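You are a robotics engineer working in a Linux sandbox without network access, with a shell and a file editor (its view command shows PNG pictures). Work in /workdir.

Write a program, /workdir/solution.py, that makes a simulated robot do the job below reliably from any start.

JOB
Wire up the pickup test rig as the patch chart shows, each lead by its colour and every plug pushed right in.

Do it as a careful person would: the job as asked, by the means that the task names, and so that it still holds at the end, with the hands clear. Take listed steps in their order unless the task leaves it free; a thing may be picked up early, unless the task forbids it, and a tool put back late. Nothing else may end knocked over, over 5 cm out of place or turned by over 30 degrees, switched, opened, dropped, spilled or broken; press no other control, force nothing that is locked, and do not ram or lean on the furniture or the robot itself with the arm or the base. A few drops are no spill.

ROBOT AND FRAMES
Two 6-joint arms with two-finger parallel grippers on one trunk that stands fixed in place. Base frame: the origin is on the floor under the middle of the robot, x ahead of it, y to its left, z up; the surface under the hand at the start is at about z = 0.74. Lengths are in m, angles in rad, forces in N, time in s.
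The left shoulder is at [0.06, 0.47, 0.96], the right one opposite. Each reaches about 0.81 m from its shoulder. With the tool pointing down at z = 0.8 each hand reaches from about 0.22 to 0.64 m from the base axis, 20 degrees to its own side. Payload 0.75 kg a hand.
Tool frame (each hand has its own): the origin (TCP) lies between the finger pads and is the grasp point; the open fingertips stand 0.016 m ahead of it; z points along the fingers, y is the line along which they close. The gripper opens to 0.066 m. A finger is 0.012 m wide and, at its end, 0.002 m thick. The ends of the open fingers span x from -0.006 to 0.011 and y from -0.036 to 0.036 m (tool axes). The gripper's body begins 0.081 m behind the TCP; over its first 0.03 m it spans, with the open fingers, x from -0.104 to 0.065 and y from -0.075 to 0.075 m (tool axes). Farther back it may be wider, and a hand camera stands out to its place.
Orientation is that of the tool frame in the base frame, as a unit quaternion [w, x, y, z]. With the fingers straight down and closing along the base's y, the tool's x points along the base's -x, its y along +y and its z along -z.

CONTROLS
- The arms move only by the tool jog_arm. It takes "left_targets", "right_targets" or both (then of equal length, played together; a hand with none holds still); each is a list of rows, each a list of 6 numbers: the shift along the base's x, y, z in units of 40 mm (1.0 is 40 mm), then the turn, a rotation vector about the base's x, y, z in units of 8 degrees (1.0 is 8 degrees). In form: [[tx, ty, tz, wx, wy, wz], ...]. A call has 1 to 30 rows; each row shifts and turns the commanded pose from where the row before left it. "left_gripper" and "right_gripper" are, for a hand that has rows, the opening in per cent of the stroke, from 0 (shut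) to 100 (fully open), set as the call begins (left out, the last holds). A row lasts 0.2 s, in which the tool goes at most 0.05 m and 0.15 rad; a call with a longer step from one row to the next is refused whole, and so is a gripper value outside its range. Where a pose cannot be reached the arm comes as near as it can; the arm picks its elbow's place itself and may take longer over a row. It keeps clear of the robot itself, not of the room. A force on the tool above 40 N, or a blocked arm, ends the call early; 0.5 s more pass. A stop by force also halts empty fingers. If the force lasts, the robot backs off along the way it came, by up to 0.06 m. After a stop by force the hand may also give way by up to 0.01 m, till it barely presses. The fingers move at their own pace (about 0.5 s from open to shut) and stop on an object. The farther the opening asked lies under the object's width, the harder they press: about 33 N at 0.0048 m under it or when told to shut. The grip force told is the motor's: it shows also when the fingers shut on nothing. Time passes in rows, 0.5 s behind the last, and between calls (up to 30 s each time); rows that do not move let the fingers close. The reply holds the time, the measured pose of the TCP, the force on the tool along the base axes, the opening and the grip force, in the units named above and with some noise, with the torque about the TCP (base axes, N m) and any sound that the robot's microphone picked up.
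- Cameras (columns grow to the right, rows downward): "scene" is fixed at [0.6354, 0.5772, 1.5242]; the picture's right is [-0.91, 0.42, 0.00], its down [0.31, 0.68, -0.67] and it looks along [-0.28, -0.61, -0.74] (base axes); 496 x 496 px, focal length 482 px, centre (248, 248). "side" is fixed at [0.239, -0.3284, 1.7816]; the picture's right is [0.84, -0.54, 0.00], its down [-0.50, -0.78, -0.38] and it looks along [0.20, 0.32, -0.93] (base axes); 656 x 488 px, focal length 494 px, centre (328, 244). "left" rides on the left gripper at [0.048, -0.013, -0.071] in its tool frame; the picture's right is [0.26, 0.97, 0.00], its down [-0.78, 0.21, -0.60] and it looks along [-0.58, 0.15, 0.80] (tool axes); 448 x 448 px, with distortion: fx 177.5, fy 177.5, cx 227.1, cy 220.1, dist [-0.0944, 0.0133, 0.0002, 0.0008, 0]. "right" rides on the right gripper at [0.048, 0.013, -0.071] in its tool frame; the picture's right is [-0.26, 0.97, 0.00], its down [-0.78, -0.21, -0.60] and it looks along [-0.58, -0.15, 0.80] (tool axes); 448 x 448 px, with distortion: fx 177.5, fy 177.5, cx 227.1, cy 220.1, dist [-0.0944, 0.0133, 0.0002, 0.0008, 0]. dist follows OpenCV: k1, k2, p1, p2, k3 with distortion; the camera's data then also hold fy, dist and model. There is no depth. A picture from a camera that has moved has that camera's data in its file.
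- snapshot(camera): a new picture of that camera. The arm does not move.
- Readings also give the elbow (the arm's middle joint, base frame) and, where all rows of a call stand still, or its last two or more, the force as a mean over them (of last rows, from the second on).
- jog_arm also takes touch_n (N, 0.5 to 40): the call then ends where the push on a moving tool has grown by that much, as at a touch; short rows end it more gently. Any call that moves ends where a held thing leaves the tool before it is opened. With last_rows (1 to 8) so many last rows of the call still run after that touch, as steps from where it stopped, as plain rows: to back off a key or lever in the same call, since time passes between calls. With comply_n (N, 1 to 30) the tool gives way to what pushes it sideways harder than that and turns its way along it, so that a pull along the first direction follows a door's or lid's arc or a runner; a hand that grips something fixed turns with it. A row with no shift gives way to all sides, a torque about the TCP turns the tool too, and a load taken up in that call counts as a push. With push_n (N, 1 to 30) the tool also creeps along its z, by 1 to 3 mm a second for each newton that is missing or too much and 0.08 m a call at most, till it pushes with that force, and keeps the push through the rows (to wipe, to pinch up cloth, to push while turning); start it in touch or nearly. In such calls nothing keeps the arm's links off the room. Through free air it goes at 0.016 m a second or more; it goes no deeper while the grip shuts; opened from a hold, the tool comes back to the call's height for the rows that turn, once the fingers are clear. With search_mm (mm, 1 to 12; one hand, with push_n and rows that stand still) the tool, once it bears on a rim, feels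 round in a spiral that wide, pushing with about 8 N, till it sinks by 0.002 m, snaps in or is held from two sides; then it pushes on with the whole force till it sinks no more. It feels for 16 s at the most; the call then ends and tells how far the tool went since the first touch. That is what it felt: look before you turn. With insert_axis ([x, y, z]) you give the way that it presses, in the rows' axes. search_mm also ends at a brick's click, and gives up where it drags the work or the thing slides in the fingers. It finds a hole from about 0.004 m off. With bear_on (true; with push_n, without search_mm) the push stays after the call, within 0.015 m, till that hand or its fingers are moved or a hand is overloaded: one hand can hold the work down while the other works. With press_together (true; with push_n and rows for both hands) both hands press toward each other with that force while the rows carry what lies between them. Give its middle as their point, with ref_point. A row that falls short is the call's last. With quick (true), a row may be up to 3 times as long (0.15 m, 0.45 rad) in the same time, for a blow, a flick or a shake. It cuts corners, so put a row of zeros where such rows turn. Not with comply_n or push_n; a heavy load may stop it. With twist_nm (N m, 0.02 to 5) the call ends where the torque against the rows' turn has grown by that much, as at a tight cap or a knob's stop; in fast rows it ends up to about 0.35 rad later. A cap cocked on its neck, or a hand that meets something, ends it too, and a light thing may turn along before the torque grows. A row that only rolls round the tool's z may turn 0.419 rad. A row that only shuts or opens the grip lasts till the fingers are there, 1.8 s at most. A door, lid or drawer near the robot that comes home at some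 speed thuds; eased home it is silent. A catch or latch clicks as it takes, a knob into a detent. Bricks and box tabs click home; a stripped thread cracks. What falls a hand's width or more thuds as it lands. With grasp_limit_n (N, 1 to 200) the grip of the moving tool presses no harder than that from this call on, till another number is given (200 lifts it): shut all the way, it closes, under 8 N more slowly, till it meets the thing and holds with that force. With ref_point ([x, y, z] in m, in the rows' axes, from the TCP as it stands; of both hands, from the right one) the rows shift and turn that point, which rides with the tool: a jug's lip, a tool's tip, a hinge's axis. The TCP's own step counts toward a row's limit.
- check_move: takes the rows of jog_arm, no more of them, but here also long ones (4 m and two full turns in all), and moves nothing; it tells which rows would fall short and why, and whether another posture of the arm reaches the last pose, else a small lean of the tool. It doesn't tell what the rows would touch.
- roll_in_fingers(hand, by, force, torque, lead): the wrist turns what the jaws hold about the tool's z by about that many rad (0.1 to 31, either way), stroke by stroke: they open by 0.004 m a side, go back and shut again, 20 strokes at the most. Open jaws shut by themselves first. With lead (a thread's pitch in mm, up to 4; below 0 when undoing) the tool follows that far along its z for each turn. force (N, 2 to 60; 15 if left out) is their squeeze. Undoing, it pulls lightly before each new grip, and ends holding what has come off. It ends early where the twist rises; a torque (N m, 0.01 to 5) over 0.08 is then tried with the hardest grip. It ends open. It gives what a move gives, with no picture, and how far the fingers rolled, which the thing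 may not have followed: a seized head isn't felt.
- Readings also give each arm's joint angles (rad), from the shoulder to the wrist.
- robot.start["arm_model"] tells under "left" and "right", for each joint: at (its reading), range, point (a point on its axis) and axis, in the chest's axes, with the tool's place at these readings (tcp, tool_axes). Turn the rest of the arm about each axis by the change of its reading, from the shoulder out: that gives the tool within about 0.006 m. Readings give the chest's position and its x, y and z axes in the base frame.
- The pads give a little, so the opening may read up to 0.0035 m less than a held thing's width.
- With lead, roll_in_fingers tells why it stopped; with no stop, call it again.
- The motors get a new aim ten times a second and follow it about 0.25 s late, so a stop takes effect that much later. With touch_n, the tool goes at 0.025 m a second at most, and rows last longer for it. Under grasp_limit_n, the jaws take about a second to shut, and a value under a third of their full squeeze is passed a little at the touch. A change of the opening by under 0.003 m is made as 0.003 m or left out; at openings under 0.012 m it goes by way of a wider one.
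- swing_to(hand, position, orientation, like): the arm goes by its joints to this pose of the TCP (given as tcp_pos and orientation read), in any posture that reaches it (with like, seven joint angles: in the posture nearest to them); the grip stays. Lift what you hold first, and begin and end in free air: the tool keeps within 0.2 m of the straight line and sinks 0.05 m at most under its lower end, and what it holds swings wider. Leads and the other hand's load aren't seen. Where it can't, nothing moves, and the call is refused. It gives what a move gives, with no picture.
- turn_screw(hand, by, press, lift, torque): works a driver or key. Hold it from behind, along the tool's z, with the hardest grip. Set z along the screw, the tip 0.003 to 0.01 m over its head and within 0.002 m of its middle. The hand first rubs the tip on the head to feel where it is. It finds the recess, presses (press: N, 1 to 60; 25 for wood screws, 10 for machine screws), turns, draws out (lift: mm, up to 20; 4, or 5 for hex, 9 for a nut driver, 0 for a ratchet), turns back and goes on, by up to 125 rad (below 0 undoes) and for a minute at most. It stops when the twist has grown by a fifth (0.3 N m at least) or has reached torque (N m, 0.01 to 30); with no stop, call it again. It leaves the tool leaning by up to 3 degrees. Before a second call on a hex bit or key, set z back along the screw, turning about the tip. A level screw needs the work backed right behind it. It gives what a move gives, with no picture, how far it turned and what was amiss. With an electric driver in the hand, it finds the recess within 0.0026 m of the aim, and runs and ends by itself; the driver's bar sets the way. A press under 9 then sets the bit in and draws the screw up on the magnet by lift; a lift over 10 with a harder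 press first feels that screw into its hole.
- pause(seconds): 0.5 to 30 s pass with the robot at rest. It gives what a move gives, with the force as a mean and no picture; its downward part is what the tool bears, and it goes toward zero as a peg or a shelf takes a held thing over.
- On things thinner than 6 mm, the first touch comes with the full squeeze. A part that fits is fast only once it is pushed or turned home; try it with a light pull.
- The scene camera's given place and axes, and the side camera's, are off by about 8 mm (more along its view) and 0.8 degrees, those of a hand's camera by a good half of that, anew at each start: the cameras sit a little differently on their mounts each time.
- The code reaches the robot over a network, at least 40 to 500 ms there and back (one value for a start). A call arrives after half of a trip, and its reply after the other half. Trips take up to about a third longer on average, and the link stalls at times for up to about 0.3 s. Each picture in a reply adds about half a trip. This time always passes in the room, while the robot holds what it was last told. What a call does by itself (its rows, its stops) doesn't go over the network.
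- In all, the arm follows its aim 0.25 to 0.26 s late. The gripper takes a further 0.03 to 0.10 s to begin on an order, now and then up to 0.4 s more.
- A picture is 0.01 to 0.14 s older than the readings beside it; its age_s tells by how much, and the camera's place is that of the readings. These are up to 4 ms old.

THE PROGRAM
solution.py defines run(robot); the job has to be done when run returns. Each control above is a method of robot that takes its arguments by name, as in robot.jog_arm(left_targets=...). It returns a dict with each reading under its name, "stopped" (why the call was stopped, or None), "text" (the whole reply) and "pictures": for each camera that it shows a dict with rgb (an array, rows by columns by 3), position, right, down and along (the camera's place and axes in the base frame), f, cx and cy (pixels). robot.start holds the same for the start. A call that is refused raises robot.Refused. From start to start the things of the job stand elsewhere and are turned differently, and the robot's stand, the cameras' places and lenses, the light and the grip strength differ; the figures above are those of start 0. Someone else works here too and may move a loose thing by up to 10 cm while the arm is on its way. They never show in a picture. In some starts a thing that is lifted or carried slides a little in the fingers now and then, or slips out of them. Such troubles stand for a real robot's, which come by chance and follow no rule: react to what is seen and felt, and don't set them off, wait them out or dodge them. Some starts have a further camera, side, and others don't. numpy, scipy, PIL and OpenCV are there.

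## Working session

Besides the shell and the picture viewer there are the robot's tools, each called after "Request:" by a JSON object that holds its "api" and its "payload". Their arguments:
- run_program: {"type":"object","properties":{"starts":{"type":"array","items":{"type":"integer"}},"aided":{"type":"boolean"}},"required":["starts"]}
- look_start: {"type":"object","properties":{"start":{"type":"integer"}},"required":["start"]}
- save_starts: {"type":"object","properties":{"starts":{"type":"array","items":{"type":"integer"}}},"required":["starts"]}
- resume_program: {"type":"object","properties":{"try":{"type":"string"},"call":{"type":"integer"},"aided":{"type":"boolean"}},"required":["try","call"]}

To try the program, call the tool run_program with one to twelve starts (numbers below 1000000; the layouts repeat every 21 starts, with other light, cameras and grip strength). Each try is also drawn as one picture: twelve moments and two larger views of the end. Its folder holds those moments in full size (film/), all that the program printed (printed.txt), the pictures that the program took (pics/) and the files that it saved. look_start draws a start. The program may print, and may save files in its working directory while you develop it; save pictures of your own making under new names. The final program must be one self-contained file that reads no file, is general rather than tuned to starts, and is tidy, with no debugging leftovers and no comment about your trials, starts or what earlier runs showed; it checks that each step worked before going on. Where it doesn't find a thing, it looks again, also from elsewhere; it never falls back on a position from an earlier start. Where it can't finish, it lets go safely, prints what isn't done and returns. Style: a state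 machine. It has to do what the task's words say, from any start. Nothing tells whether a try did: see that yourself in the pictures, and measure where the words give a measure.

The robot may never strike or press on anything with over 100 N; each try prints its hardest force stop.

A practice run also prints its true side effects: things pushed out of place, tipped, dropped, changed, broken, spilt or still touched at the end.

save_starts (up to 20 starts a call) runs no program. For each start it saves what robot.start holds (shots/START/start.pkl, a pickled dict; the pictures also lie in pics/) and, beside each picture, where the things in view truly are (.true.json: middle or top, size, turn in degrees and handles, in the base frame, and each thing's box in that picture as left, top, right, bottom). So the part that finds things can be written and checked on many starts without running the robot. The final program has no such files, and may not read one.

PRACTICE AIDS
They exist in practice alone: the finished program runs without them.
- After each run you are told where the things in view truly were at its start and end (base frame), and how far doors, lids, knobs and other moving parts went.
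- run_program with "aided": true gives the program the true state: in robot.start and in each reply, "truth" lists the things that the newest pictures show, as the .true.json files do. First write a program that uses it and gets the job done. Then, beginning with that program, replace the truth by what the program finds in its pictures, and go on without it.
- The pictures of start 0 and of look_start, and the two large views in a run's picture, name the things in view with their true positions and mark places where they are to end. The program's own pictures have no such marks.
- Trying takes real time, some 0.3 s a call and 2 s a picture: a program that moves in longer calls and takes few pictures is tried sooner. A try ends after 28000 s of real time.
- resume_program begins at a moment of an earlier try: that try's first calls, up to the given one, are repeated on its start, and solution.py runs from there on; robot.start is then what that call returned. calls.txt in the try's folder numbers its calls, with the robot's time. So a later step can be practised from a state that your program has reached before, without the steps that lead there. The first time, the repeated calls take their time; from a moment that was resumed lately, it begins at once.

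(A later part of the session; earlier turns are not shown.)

Request:
{"api": "run_program", "payload": {"starts": [0,1,4]}}

```text
start 0: the program ran to its end; ended at 358 s after 170 calls; force stops 0; side effects: red patch b is still touched; picture: runs/023_start0/film.png
truly, at the start (base frame, m): red patch lead middle [0.343, 0.244, 0.743]; red plug middle [0.291, 0.176, 0.746], turned 67.0 degrees; red plug middle [0.328, 0.16, 0.746], turned 66.0 degrees; white patch lead middle [0.425, -0.431, 0.743]; white plug middle [0.394, -0.352, 0.746], turned 98.0 degrees; white plug middle [0.433, -0.346, 0.746], turned 98.0 degrees; blue patch lead middle [0.405, 0.277, 0.743]; blue plug middle [0.372, 0.197, 0.746], turned 82.0 degrees; blue plug middle [0.412, 0.191, 0.746], turned 81.0 degrees; green patch lead middle [0.535, -0.442, 0.743]; green plug middle [0.503, -0.363, 0.746], turned 98.0 degrees; green plug middle [0.543, -0.356, 0.746], turned 99.0 degrees; yellow patch lead middle [0.567, 0.285, 0.743]; yellow plug middle [0.56, 0.2, 0.746], turned 99.0 degrees; yellow plug middle [0.6, 0.206, 0.746], turned 98.0 degrees; purple patch lead middle [0.674, -0.419, 0.743]
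truly, at the end (base frame, m): red patch lead middle [0.455, 0.1, 0.878]; red plug middle [0.425, 0.092, 0.792], turned 11.0 degrees; red plug middle [0.491, 0.08, 0.803], turned 93.0 degrees; white patch lead middle [0.425, -0.431, 0.743]; white plug middle [0.394, -0.352, 0.746], turned 98.0 degrees; white plug middle [0.433, -0.346, 0.746], turned 98.0 degrees; blue patch lead middle [0.405, 0.277, 0.743]; blue plug middle [0.372, 0.197, 0.746], turned 147.0 degrees; blue plug middle [0.412, 0.191, 0.746], turned 81.0 degrees; green patch lead middle [0.535, -0.442, 0.743]; green plug middle [0.503, -0.363, 0.746], turned 98.0 degrees; green plug middle [0.543, -0.356, 0.746], turned 99.0 degrees; yellow patch lead middle [0.567, 0.285, 0.743]; yellow plug middle [0.56, 0.2, 0.746], turned 99.0 degrees; yellow plug middle [0.6, 0.206, 0.746], turned 98.0 degrees; purple patch lead middle [0.674, -0.419, 0.743]

start 1: the program ran to its end; ended at 350 s after 175 calls; force stops 0; side effects: red patch b is still touched; red patch is still touched; picture: runs/023_start1/film.png
truly, at the start (base frame, m): red patch lead middle [0.421, 0.286, 0.743]; red plug middle [0.423, 0.2, 0.746], turned 106.0 degrees; red plug middle [0.461, 0.211, 0.746], turned 105.0 degrees; white patch lead middle [0.354, -0.271, 0.743]; white plug middle [0.301, -0.205, 0.746], turned 116.0 degrees; white plug middle [0.337, -0.188, 0.746], turned 116.0 degrees; blue patch lead middle [0.515, 0.325, 0.743]; blue plug middle [0.496, 0.241, 0.746], turned 92.0 degrees; blue plug middle [0.536, 0.241, 0.746], turned 91.0 degrees; green patch lead middle [0.482, -0.402, 0.743]; green plug middle [0.489, -0.316, 0.746], turned 72.0 degrees; green plug middle [0.527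, -0.329, 0.746], turned 73.0 degrees; yellow patch lead middle [0.643, 0.283, 0.743]; yellow plug middle [0.584, 0.22, 0.746], turned 60.0 degrees; yellow plug middle [0.619, 0.201, 0.746], turned 60.0 degrees; purple patch lead middle [0.664, -0.421, 0.743]
truly, at the end (base frame, m): red patch lead middle [0.558, 0.107, 0.836]; red plug middle [0.501, 0.099, 0.792], turned 6.0 degrees; red plug middle [0.56, 0.066, 0.806], turned -81.0 degrees; white patch lead middle [0.354, -0.271, 0.743]; white plug middle [0.301, -0.205, 0.746], turned 116.0 degrees; white plug middle [0.337, -0.188, 0.746], turned 116.0 degrees; blue patch lead middle [0.515, 0.325, 0.743]; blue plug middle [0.496, 0.241, 0.746], turned 92.0 degrees; blue plug middle [0.536, 0.241, 0.746], turned 91.0 degrees; green patch lead middle [0.482, -0.402, 0.743]; green plug middle [0.489, -0.316, 0.746], turned 72.0 degrees; green plug middle [0.527, -0.329, 0.746], turned 73.0 degrees; yellow patch lead middle [0.643, 0.283, 0.743]; yellow plug middle [0.584, 0.22, 0.746], turned 60.0 degrees; yellow plug middle [0.619, 0.201, 0.746], turned 60.0 degrees; purple patch lead middle [0.664, -0.421, 0.743]

start 4: the program ran to its end; ended at 253 s after 129 calls; force stops 0; side effects: none; picture: runs/023_start4/film.png
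truly, at the start (base frame, m): red patch lead middle [0.3, 0.239, 0.743]; red plug middle [0.3, 0.153, 0.746], turned 104.0 degrees; red plug middle [0.339, 0.163, 0.746], turned 104.0 degrees; white patch lead middle [0.367, -0.307, 0.743]; white plug middle [0.299, -0.254, 0.746], turned 129.0 degrees; white plug middle [0.33, -0.229, 0.746], turned 129.0 degrees; blue patch lead middle [0.505, 0.273, 0.743]; blue plug middle [0.508, 0.187, 0.746], turned 105.0 degrees; blue plug middle [0.546, 0.198, 0.746], turned 105.0 degrees; green plug middle [0.506, -0.335, 0.746], turned 85.0 degrees; green plug middle [0.546, -0.338, 0.746], turned 86.0 degrees; yellow patch lead middle [0.701, 0.264, 0.743]; yellow plug middle [0.666, 0.186, 0.746], turned 79.0 degrees; yellow plug middle [0.705, 0.178, 0.746], turned 79.0 degrees; purple patch lead middle [0.603, -0.403, 0.743]; purple plug middle [0.583, -0.32, 0.746], turned 90.0 degrees
truly, at the end (base frame, m): red patch lead middle [0.435, 0.092, 0.838]; red plug middle [0.484, 0.099, 0.792], turned -7.0 degrees; red plug middle [0.415, 0.109, 0.763], turned 83.0 degrees; white patch lead middle [0.367, -0.307, 0.743]; white plug middle [0.299, -0.254, 0.746], turned 129.0 degrees; white plug middle [0.33, -0.229, 0.746], turned 129.0 degrees; blue patch lead middle [0.506, 0.273, 0.743]; blue plug middle [0.508, 0.187, 0.746], turned 105.0 degrees; blue plug middle [0.546, 0.198, 0.746], turned 133.0 degrees; green patch lead middle [0.519, -0.419, 0.743]; green plug middle [0.506, -0.335, 0.746], turned 85.0 degrees; green plug middle [0.546, -0.338, 0.746], turned 86.0 degrees; yellow patch lead middle [0.701, 0.264, 0.743]; yellow plug middle [0.666, 0.186, 0.746], turned 79.0 degrees; yellow plug middle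 [0.705, 0.178, 0.746], turned 79.0 degrees; purple patch lead middle [0.603, -0.403, 0.743]
```

```bash
cd /workdir; cat > lg.sh <<'E'
#!/bin/bash
# compact log
for r in "$@"; do echo "#### $r"; grep -v -E '\] (push |== (push|release|plan|measure|pick|carry|aim|find|start|calib|read_ch|survey)|cal |survey |chart )' runs/$r/log.txt | grep -v '^   ' | cut -c1-${W:-230}; done
E
chmod +x lg.sh; head -qn1 runs/023_*/log.txt; cat runs/023_start0/log.txt | cut -c1-250
```

```text
[0] == start None None right t 0.0 real 0 cpu 1 10:10:10
[0] == start None None right t 0.0 real 0 cpu 0 10:10:11
[0] == start None None right t 0.0 real 0 cpu 1 10:10:10
[0] == start None None right t 0.0 real 0 cpu 1 10:10:10
[2] == calibrate None None right t 5.1 real 4 cpu 1 10:10:14
[35] cal [ 0.4838 -0.068   0.7825  0.1773] [(8, array([-0.0127,  0.0016, -0.0052,  0.0538,  0.0187,  0.0587]), array([ 0.0083,  0.0019, -0.0045, -0.0083,  0.0032, -0.0015])), (8, array([-0.004 , -0.0007,  0.0024, -0.0111,  0.039 , -0.0108]), array([-
[35] == read_chart None None right t 81.9 real 94 cpu 5 10:11:44
[37] chart ({'red': ['SWITCH 1', 'NECK'], 'white': ['SWITCH 2', 'MIDDLE'], 'blue': ['SWITCH 3', 'BRIDGE'], 'green': ['SWITCH OUT', 'VOLUME IN'], 'yellow': ['VOLUME OUT', 'TONE IN'], 'purple': ['TONE OUT', 'METER']}, array([ 0.762 , -0.0589,  0.8844])
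       [-0.0233,  0.9989,  0.0412],
       [ 0.8615, -0.0008,  0.5078]]))
[37] == survey None None right t 86.4 real 99 cpu 6 10:11:49
[46] survey {'white': array([ 0.4247, -0.3524,  0.7465]), 'green': array([ 0.4959, -0.3703,  0.7465]), 'purple': array([ 0.6548, -0.3435,  0.7465]), 'red': array([0.325 , 0.1582, 0.7465]), 'blue': array([0.3697, 0.195 , 0.7465]), 'yellow': array([0.5
[46] == choose None None left t 105.5 real 121 cpu 8 10:12:12
[46] == find red SWITCH 1 left t 105.5 real 122 cpu 8 10:12:12
[48] guesses ['<[-149.4  271.7  -36. ] yaw -125 dip -0.0 s 0.96>', '<[-116.2  249.2  -36. ] yaw -124 dip 0.0 s 0.95>']
[48] == plan red SWITCH 1 left t 109.0 real 126 cpu 8 10:12:16
[48] plan 8 0.54 <[-149.4  271.7  -36. ] yaw -125 dip -0.0 s 0.96> left tilt 42 z [-0.2772 -0.609  -0.7431] rest None
[48] == measure red SWITCH 1 left t 109.0 real 126 cpu 8 10:12:16
[52] measure <[-149.9  272.2  -36. ] yaw -125 dip -0.8 s 0.96> <[-149.9  272.2  -35.9] yaw -124 dip 0.4 s 0.96> shift [-0.1  0.8 -0.1] base [np.float64(0.57)]
[52] == pick red SWITCH 1 left t 116.8 real 136 cpu 9 10:12:26
[56] width 0.0108 32.9 passes 1 miss [ 0.1 -2.2  0.6]
[57] held [-0.4 -0.  14.5] 41.9 0.83 shift [ 0.8 -0.2  0. ]
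[58] == carry red SWITCH 1 left t 126.4 real 149 cpu 9 10:12:39
[58] way 0.0 yaw 0 [ 1.11  0.64  1.62 -1.08  0.94  1.99]
[60] == aim red SWITCH 1 left t 133.1 real 164 cpu 9 10:12:54
[61] hole True [ 0.  -0.6  0.2] plug 0.82 [2.7 0.  0. ] 0.0108
[65] peck [0. 0.] 2 miss [ 0.4  0.2 -0.6] depths [3.2 4.1] at [ 1.4  0.2 -4.1]
[65] PINERR left [1.4 0.2 0. ] learnt [0. 0. 0.]
[65] == push red SWITCH 1 left t 141.5 real 183 cpu 9 10:13:14
[66] push 3 at [-0.2  0.2 -6.8] rot [-0.  -0.1  0.3] [1.0, -1.9, 2.5] 0
[67] push 3.5 at [-0.3  0.2 -7.1] rot [-0.2 -0.1  0.5] [1.3, -2.9, 4.4] 0
[68] push 7.0 at [-0.2  0.1 -8.3] rot [-0.6  0.   0.6] [2.9, -4.2, 6.0] 0
[69] push 7.5 at [-0.3  0.1 -9.1] rot [-0.4 -0.   0.1] [0.6, -3.5, 7.9] 0
[70] push 11.0 at [-0.4  0.2 -9.5] rot [-0.3  0.   0. ] [2.1, 0.4, 9.5] 0
[71] push 14.5 at [ -0.6   0.4 -10.7] rot [-0.4  0.4  0. ] [2.3, 3.6, 14.4] 0
[72] push 15.0 at [ -0.6   0.4 -10.8] rot [-0.4  0.4  0.1] [0.9, 4.2, 15.8] 0
[73] push 18.5 at [ -1.7   0.4 -14.9] rot [-0.7  0.5  0.5] [6.0, -4.2, 16.7] 1
[74] push 19.5 at [ -1.7   0.4 -15. ] rot [-0.4  0.6  0.2] [0.3, 2.5, 19.3] 1
[75] push 0 at [ -1.    0.5 -15. ] rot [ 1.5 -0.4 -0.7] [-7.9, 13.0, 3.2] 1
[75] == release red SWITCH 1 left t 157.6 real 214 cpu 9 10:13:44
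[78] SEATED SWITCH 1 True -0.3 0.97
[79] == choose red SWITCH 1 left t 161.4 real 221 cpu 9 10:13:51
[79] == find red NECK left t 161.4 real 221 cpu 10 10:13:52
[81] guesses ['<[-100.8   77.   -36. ] yaw 167 dip -0.0 s 0.92>', '<[38.6 34.2  6. ] yaw -9 dip 0.0 s 0.91>', '<[-19.3  55.7   6. ] yaw -30 dip -0.0 s 0.83>', '<[ 25.7 155.9   6. ] yaw -32 dip -0.0 s 0.79>', '<[-30.5  62.5   6. ] yaw -25 dip -0.0 s 0
[83] plugs ['<[-106.3   81.2  -18. ] yaw -173 dip 64.2 s 0.89>'] ['<[-106.3   81.4  -18. ] yaw -171 dip 64.5 s 0.89>']
[83] == plan red NECK left t 169.2 real 231 cpu 10 10:14:01
[83] plan 10 1.73 <[-106.3   81.4  -18. ] yaw -171 dip 64.5 s 0.89> right tilt 42 z [ 0.3698  0.1001 -0.9237] rest None
[83] == measure red NECK left t 169.2 real 231 cpu 11 10:14:01
[88] measure <[-106.4   82.2  -18. ] yaw -174 dip 65.3 s 0.93> <[-106.3   82.4  -18.1] yaw -176 dip 65.6 s 0.93> shift [-0.   1.1  0.2] base [np.float64(0.71)]
[88] == pick red NECK right t 184.2 real 249 cpu 11 10:14:19
[92] width 0.0111 33.1 passes 1 miss [ 0.6 -0.1 -0.4]
[93] held [ 2.4 -0.  14.4] 42.0 0.87 shift [-0.6 -0.9  0. ]
[94] == carry red NECK right t 193.7 real 263 cpu 11 10:14:33
[94] way 1.21 yaw 68 [ 0.78  0.94  1.03  0.82  0.58 -1.14]
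[95] == aim red NECK right t 198.2 real 275 cpu 11 10:14:45
[96] hole False [0. 0. 0.] plug 0.91 [ 1.6 -0.1 -0. ] 0.0111
[102] peck [0. 0.] 5 miss [-0.4  0.2  0.2] depths [0.6] at [ 1.7 -0.2 -0.6]
[106] peck [1.4 0. ] 7 miss [-0.5 -0.3 -0.5] depths [2.  2.5] at [ 3.   0.  -2.5]
[108] peck [-1.4  0. ] 8 miss [-0.7 -0.4  1.1] depths [0.4] at [ 1.5  0.1 -0.4]
[112] peck [0.5 1.2] 11 miss [-0.6  0.3 -1.1] depths [0.6] at [ 2.   0.7 -0.6]
[115] peck [-0.5 -1.2] 13 miss [ 0.2 -0.4  0.7] depths [-0.2] at [ 1.4 -0.9  0.2]
[119] peck [2.8 0. ] 16 miss [-0.  -0.5  0.3] depths [2.] at [ 3.1  0.  -2. ]
[123] peck [-2.8  0. ] 19 miss [-0.4  0.4  1. ] depths [-0.6] at [-0.9 -1.9  0.6]
[126] peck [-1.2  1.2] 21 miss [-0.4  0.1 -0.2] depths [0.1] at [ 0.5  1.1 -0.1]
[129] peck [ 1.2 -1.2] 23 miss [ 0.7  0.3 -0.5] depths [1.5] at [ 1.9  0.1 -1.5]
[132] peck [2.2 1.2] 25 miss [-0.1 -0.2 -0.3] depths [0.5] at [ 2.7  0.  -0.5]
[136] peck [-2.2 -1.2] 28 miss [0.3 0.4 0.1] depths [-0.4] at [-1.3 -1.7  0.4]
[139] peck [4.2 0. ] 30 miss [ 0.1 -0.5  0.9] depths [-0.6] at [ 6.  -0.4  0.6]
[142] peck [-4.2  0. ] 32 miss [-0.4  0.1  0.7] depths [-0.6] at [-2.5 -0.3  0.6]
[142] SETBACK red the pin did not find the socket
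[142] == recover red NECK right t 296.8 real 488 cpu 12 10:18:19
[143] == lay_down red NECK right t 298.2 real 492 cpu 12 10:18:22
[147] == choose red NECK right t 309.9 real 515 cpu 12 10:18:45
[147] == find red NECK right t 309.9 real 515 cpu 13 10:18:45
[149] guesses ['<[-111.6  128.5  -36. ] yaw 145 dip -0.0 s 0.90>', '<[32.3 66.9  6. ] yaw -1 dip 0.0 s 0.84>', '<[ 27.1 190.    6. ] yaw 12 dip -0.0 s 0.71>', '<[-115.1  113.8    6. ] yaw -35 dip 0.0 s 0.70>']
[151] plugs ['<[-117.   126.1  -21.4] yaw 132 dip 38.1 s 0.94>'] ['<[-115.9  126.4  -22. ] yaw 129 dip 39.4 s 0.94>']
[151] == plan red NECK right t 314.7 real 522 cpu 13 10:18:53
[151] plan 17 2.14 <[-115.9  126.4  -22. ] yaw 129 dip 39.4 s 0.94> right tilt 42 z [ 0.1684  0.3701 -0.9136] rest None
[151] == measure red NECK right t 314.7 real 522 cpu 13 10:18:53
[155] measure <[-115.9  127.4  -24.4] yaw 126 dip 40.6 s 0.93> <[-115.8  127.3  -24.7] yaw 126 dip 41.2 s 0.93> shift [ 2.2 -0.3  1.8] base [np.float64(0.52)]
[155] == pick red NECK right t 325.5 real 535 cpu 14 10:19:05
[159] width 0.0111 33.4 passes 1 miss [-1.4  0.5 -1.7]
[160] held [ 1.4 -0.  11.9] 41.7 0.92 shift [ 0.5 -0.7 -0. ]
[161] == carry red NECK right t 335.5 real 547 cpu 14 10:19:17
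[161] way 1.35 yaw 68 [ 0.78  0.95  1.02  0.83  0.58 -1.15]
[162] == aim red NECK right t 342.2 real 563 cpu 14 10:19:33
[163] hole True [0.2 1.2 0.6] plug 0.88 [ 1.5 -0.4 -0. ] 0.0111
[168] peck [0. 0.] 4 miss [-0.5 -0.1  0.3] depths [1.3] at [ 1.9  0.3 -1.3]
[170] REAL TIME LIMIT
```

```bash
cd /workdir && cat e.py && cat mk.sh lg.sh && wc -l src/*.py && ./lg.sh 023_start1 023_start4
```

```text
LIMIT=600
STOP=lambda job,state: job.setbacks>=3
def run(robot): begin(robot)
#!/bin/bash
cd /workdir; cat src/[a-z]_*.py src/dev.py $1 > solution.py
#!/bin/bash
# compact log
for r in "$@"; do echo "#### $r"; grep -v -E '\] (push |== (push|release|plan|measure|pick|carry|aim|find|start|calib|read_ch|survey)|cal |survey |chart )' runs/$r/log.txt | grep -v '^   ' | cut -c1-${W:-230}; done
  136 src/a_base.py
  152 src/b_panel.py
  365 src/c_arm.py
  122 src/d_room.py
   55 src/dev.py
  245 src/e_leads.py
   52 src/f_chart.py
  152 src/g_plans.py
  442 src/h_job.py
 1721 total
#### 023_start1
[46] == choose None None left t 96.6 real 115 cpu 8 10:12:06
[48] guesses ['<[-120.8  261.3  -36. ] yaw -71 dip -0.0 s 0.96>', '<[-83.3 274.6 -36. ] yaw -70 dip -0.0 s 0.96>']
[48] plan 8 0.53 <[-120.8  261.3  -36. ] yaw -71 dip -0.0 s 0.96> left tilt 42 z [ 0.1579 -0.6502 -0.7431] rest None
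[52] measure <[-119.9  258.5  -35.7] yaw -71 dip -1.2 s 0.96> <[-120.   258.5  -35.5] yaw -71 dip -0.3 s 0.96> shift [ 3.   0.2 -0.5] base [np.float64(0.77)]
[57] width 0.011 33.3 passes 2 miss [ 0.4 -1.5  0.3]
[58] held [ 0.4 -0.  14.3] 42.1 0.82 shift [ 0.9  0.1 -0. ]
[59] way 0.04 yaw 7 [ 0.93  0.69  1.53 -1.14  0.73  1.79]
[63] hole True [ 0.3 -2.1  0.4] plug 0.74 [ 0.1  0.  -0. ] 0.011
[66] peck [0. 0.] 1 miss [ 0.5  0.5 -0.5] depths [3.  4.2] at [ 0.5 -0.7 -4.2]
[66] PINERR left [ 0.5 -0.7  0. ] learnt [0. 0. 0.]
[81] SEATED SWITCH 1 True 0.9 0.91
[82] == choose red SWITCH 1 left t 152.9 real 221 cpu 10 10:13:51
[84] guesses ['<[ -2.1 221.3 -36. ] yaw 150 dip -0.0 s 0.89>', '<[ 13.1 181.2   6. ] yaw 150 dip -0.0 s 0.73>']
[86] plugs ['<[ -9.7 215.8 -22.7] yaw 113 dip 43.3 s 0.93>'] ['<[-10.  216.2 -22.2] yaw 113 dip 42.3 s 0.93>']
[86] plan 19 5.17 <[-10.  216.2 -22.2] yaw 113 dip 42.3 s 0.93> left tilt 15 z [ 0.1422 -0.4364 -0.8884] rest <[-128.4  152.1  -17.1] yaw -173 dip 50.0 s 0.00>
[91] measure <[ -9.3 214.1 -25.6] yaw 113 dip 42.3 s 0.87> <[ -9.3 213.5 -26.2] yaw 111 dip 41.9 s 0.87> shift [ 0.6 -0.5  4.8] base [np.float64(0.76)]
[91] SETBACK red the plug is not where it was
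[91] == recover red NECK left t 172.3 real 246 cpu 12 10:14:16
[93] == choose red NECK left t 176.0 real 250 cpu 12 10:14:20
[95] guesses ['<[ -5.1 213.6 -36. ] yaw 123 dip -0.0 s 0.91>', '<[ 28.8 117.1   6. ] yaw -29 dip -0.0 s 0.87>', '<[ -3.5 135.2   6. ] yaw 149 dip 0.0 s 0.65>']
[97] plugs ['<[ -8.7 214.3 -24.8] yaw 112 dip 39.8 s 0.90>'] ['<[ -8.5 214.7 -24.4] yaw 112 dip 41.4 s 0.90>']
[97] plan 16 5.51 <[ -8.5 214.7 -24.4] yaw 112 dip 41.4 s 0.90> left tilt 15 z [ 0.1254 -0.4272 -0.8954] rest <[-128.4  152.1  -17.1] yaw -173 dip 50.0 s 0.00>
[99] measure <[ -9.2 214.7 -25.4] yaw 112 dip 40.0 s 0.87> <[ -9.3 214.  -26.2] yaw 112 dip 41.3 s 0.87> shift [ 0.8 -1.   1.5] base [np.float64(0.6)]
[99] SETBACK red the plug is not where it was
[99] == recover red NECK left t 188.9 real 268 cpu 13 10:14:38
[101] == choose red NECK left t 192.6 real 271 cpu 13 10:14:41
[103] guesses ['<[ -5.  213.9 -36. ] yaw 123 dip -0.0 s 0.90>', '<[ 31.4 117.8   6. ] yaw -28 dip -0.0 s 0.87>', '<[ 29.2 153.6   6. ] yaw -52 dip 0.0 s 0.72>', '<[ -2.  136.2   6. ] yaw 151 dip -0.0 s 0.66>']
[105] plugs ['<[ -8.5 214.7 -24.7] yaw 112 dip 39.8 s 0.89>'] ['<[ -8.4 214.9 -24.5] yaw 112 dip 40.9 s 0.89>']
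[105] plan 14 5.81 <[ -8.4 214.9 -24.5] yaw 112 dip 40.9 s 0.89> left tilt 15 z [-0.1246 -0.4706 -0.8735] rest <[-131.1   99.3  -17.1] yaw -146 dip 50.0 s 0.00>
[112] measure <[ -9.2 213.2 -24.8] yaw 113 dip 39.1 s 0.92> <[ -9.3 213.4 -24.6] yaw 113 dip 41.4 s 0.92> shift [-0.7 -1.1  1.1] base [np.float64(0.66)]
[117] width 0.0106 33.3 passes 2 miss [ 0.8 -2.1 -0.4]
[118] == lay_down red NECK left t 235.4 real 321 cpu 15 10:15:31
[123] == choose red NECK left t 251.5 real 359 cpu 16 10:16:10
[125] guesses ['<[-117.2  103.8  -36. ] yaw 179 dip -0.0 s 0.92>', '<[-13.5 107.9   6. ] yaw 64 dip -0.0 s 0.88>', '<[-20.7  94.9   6. ] yaw 64 dip -0.0 s 0.72>']
[127] plugs ['<[-118.5  103.7  -22.5] yaw 179 dip 42.4 s 0.94>'] ['<[-118.9  103.9  -22.2] yaw -179 dip 43.4 s 0.94>']
[127] plan 11 4.31 <[-118.9  103.9  -22.2] yaw -179 dip 43.4 s 0.94> left tilt 42 z [-0.012  -0.2078 -0.9781] rest None
[129] measure <[-119.3  103.6  -22.8] yaw 178 dip 41.3 s 0.94> <[-119.3  103.7  -22.8] yaw 180 dip 42.9 s 0.94> shift [ 0.8 -0.2  0.2] base [np.float64(0.67)]
[134] width 0.0106 32.9 passes 2 miss [-1.   0.4  0.9]
[135] held [ 0.2  0.  13.7] 41.5 0.81 shift [-0.3  0.4  0. ]
[136] way 2.45 yaw -75 [ 0.48  0.89  1.15  0.99  0.8  -1.55]
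[138] hole True [-0.4 -1.4 -1.5] plug 0.59 [-2.6 -0.7  0. ] 0.0106
[144] peck [0. 0.] 5 miss [ 0.3  1.8 -1.5] depths [-0.] at [ 1.3 -0.5  0. ]
[146] peck [1.4 0. ] 6 miss [-0.  -0.2  0.8] depths [-0.1] at [2.5 1.1 0.1]
[148] peck [-1.4  0. ] 7 miss [-0.2  0.6  0.8] depths [1.4] at [-0.9  0.3 -1.4]
[153] peck [0.5 1.2] 11 miss [-0.7 -0.1 -0.1] depths [-0.1] at [2.6 1.9 0.1]
[159] peck [-0.5 -1.2] 16 miss [0.4 0.1 0.4] depths [0.7] at [ 0.1  0.5 -0.7]
[163] peck [2.8 0. ] 19 miss [-0.7 -0.5  0.3] depths [0.] at [ 4.4  0.6 -0. ]
[168] peck [-2.8  0. ] 23 miss [ 0.2 -0.2  1. ] depths [1.7] at [-1.4  0.2 -1.7]
[172] peck [-1.2  1.2] 25 miss [-0.4  0.5 -1.2] depths [2.1 2.9] at [-0.5  0.8 -2.9]
[175] peck [ 1.2 -1.2] 27 miss [-0.3 -0.3  0.6] depths [0.1] at [ 1.8 -0.7 -0.1]
[175] REAL TIME LIMIT
#### 023_start4
[46] == choose None None left t 98.2 real 119 cpu 8 10:12:10
[48] guesses []
[51] guesses []
[54] guesses []
[57] guesses []
[59] guesses ['<[-225.4  203.1  -36. ] yaw -70 dip -0.0 s 0.92>', '<[-187.6  216.9  -36. ] yaw -70 dip -0.0 s 0.92>']
[59] plan 8 0.63 <[-225.4  203.1  -36. ] yaw -70 dip -0.0 s 0.92> left tilt 42 z [ 0.1567 -0.6505 -0.7431] rest None
[64] measure <[-224.2  199.3  -34.7] yaw -71 dip -1.7 s 0.95> <[-224.1  199.3  -34.9] yaw -71 dip -0.4 s 0.95> shift [ 4.   0.1 -1.1] base [np.float64(0.67)]
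[69] width 0.0108 33.1 passes 2 miss [ 0.  -0.4 -0.4]
[70] held [ 0.9 -0.  13.6] 41.5 0.87 shift [ 1.1  0.3 -0. ]
[71] way 0.04 yaw 0 [ 0.92  0.62  1.68 -1.31  0.6   1.87]
[74] hole True [-0.4 -1.9  0.4] plug 0.89 [ 0.6  0.7 -0. ] 0.0108
[80] peck [0. 0.] 4 miss [0.5 0.1 1.2] depths [3.1 4.1] at [ 0.6  0.1 -4.1]
[80] PINERR left [0.6 0.1 0. ] learnt [0. 0. 0.]
[92] SEATED SWITCH 1 True -0.2 0.97
[93] == choose red SWITCH 1 left t 183.7 real 255 cpu 10 10:14:25
[95] guesses ['<[ -9.1 214.7 -36. ] yaw 174 dip 0.0 s 0.95>', '<[133.2 232.8 -36. ] yaw -158 dip 0.0 s 0.67>', '<[ 86.9 208.7 -36. ] yaw 20 dip -0.0 s 0.67>', '<[ 26.4 186.3   6. ] yaw -157 dip 0.0 s 0.66>']
[97] plugs ['<[-17.8 210.1 -21.9] yaw 149 dip 44.5 s 0.91>'] ['<[-17.6 209.9 -22.2] yaw 149 dip 46.4 s 0.91>']
[97] plan 1 6.19 <[-17.6 209.9 -22.2] yaw 149 dip 46.4 s 0.91> left tilt 15 z [-0.3662 -0.7696 -0.5231] rest <[-128.4  152.1  -17.1] yaw -173 dip 50.0 s 0.00>
[101] measure <[-18.2 208.9 -23.1] yaw 148 dip 44.8 s 0.85> <[-17.5 208.6 -23.8] yaw 150 dip 46.5 s 0.85> shift [0.6 0.9 1.8] base [np.float64(0.74)]
[105] width 0.0105 32.8 passes 1 miss [ 1.  -0.   1.2]
[106] == lay_down red NECK left t 205.7 real 288 cpu 13 10:14:58
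[111] == choose red NECK left t 220.0 real 318 cpu 13 10:15:28
[113] guesses ['<[-110.4  166.2    6. ] yaw -155 dip 0.0 s 0.91>', '<[-19.1 108.3   6. ] yaw -103 dip 0.0 s 0.71>', '<[-62.2 132.6   6. ] yaw -139 dip 0.0 s 0.64>', '<[-17.4 126.3   6. ] yaw -56 dip -0.0 s 0.64>']
[115] plugs ['<[-103.5  167.5  -16. ] yaw -143 dip 72.5 s 0.90>'] ['<[-103.7  167.4  -15.9] yaw -136 dip 72.8 s 0.90>']
[115] SETBACK red found no way to take the plug
[115] == recover red NECK left t 225.4 real 327 cpu 14 10:15:37
[117] == choose red NECK left t 230.0 real 332 cpu 14 10:15:42
[119] guesses ['<[-100.1  170.4  -36. ] yaw -142 dip 0.0 s 0.86>', '<[-91.1 102.5   6. ] yaw 166 dip 0.0 s 0.66>', '<[-67.5 141.8   6. ] yaw 103 dip -0.0 s 0.62>']
[121] plugs ['<[-104.7  167.6  -14. ] yaw -143 dip 73.6 s 0.90>', '<[ 33.7  72.5 -14.1] yaw -103 dip -78.6 s 0.44>'] ['<[-105.2  167.3  -13.8] yaw -139 dip 73.3 s 0.90>']
[121] plan 8 3.33 <[-105.2  167.3  -13.8] yaw -139 dip 73.3 s 0.90> left tilt 42 z [ 0.5633 -0.1171 -0.8179] rest None
[123] measure <[-104.9  166.   -15.7] yaw -145 dip 71.3 s 0.90> <[-104.1  165.9  -15.9] yaw -139 dip 73.5 s 0.90> shift [ 2.  -1.2  1.4] base [np.float64(0.52)]
[123] SETBACK red the plug is not where it was
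[123] == recover red NECK left t 243.6 real 350 cpu 16 10:16:00
[125] == choose red NECK left t 247.4 real 353 cpu 16 10:16:03
[127] guesses ['<[-107.5  168.9    6. ] yaw -156 dip 0.0 s 0.90>', '<[-57.9  93.6   6. ] yaw -35 dip 0.0 s 0.69>', '<[-42.2 138.4   6. ] yaw -51 dip 0.0 s 0.69>', '<[-75.4 118.5   6. ] yaw -123 dip -0.0 s 0.62>']
[129] plugs ['<[-103.6  168.2  -15.6] yaw -144 dip 73.0 s 0.92>'] ['<[-104.   167.9  -15.5] yaw -136 dip 72.7 s 0.92>']
[129] SETBACK red found no way to take the plug
[129] == recover red NECK left t 252.9 real 362 cpu 17 10:16:12
```

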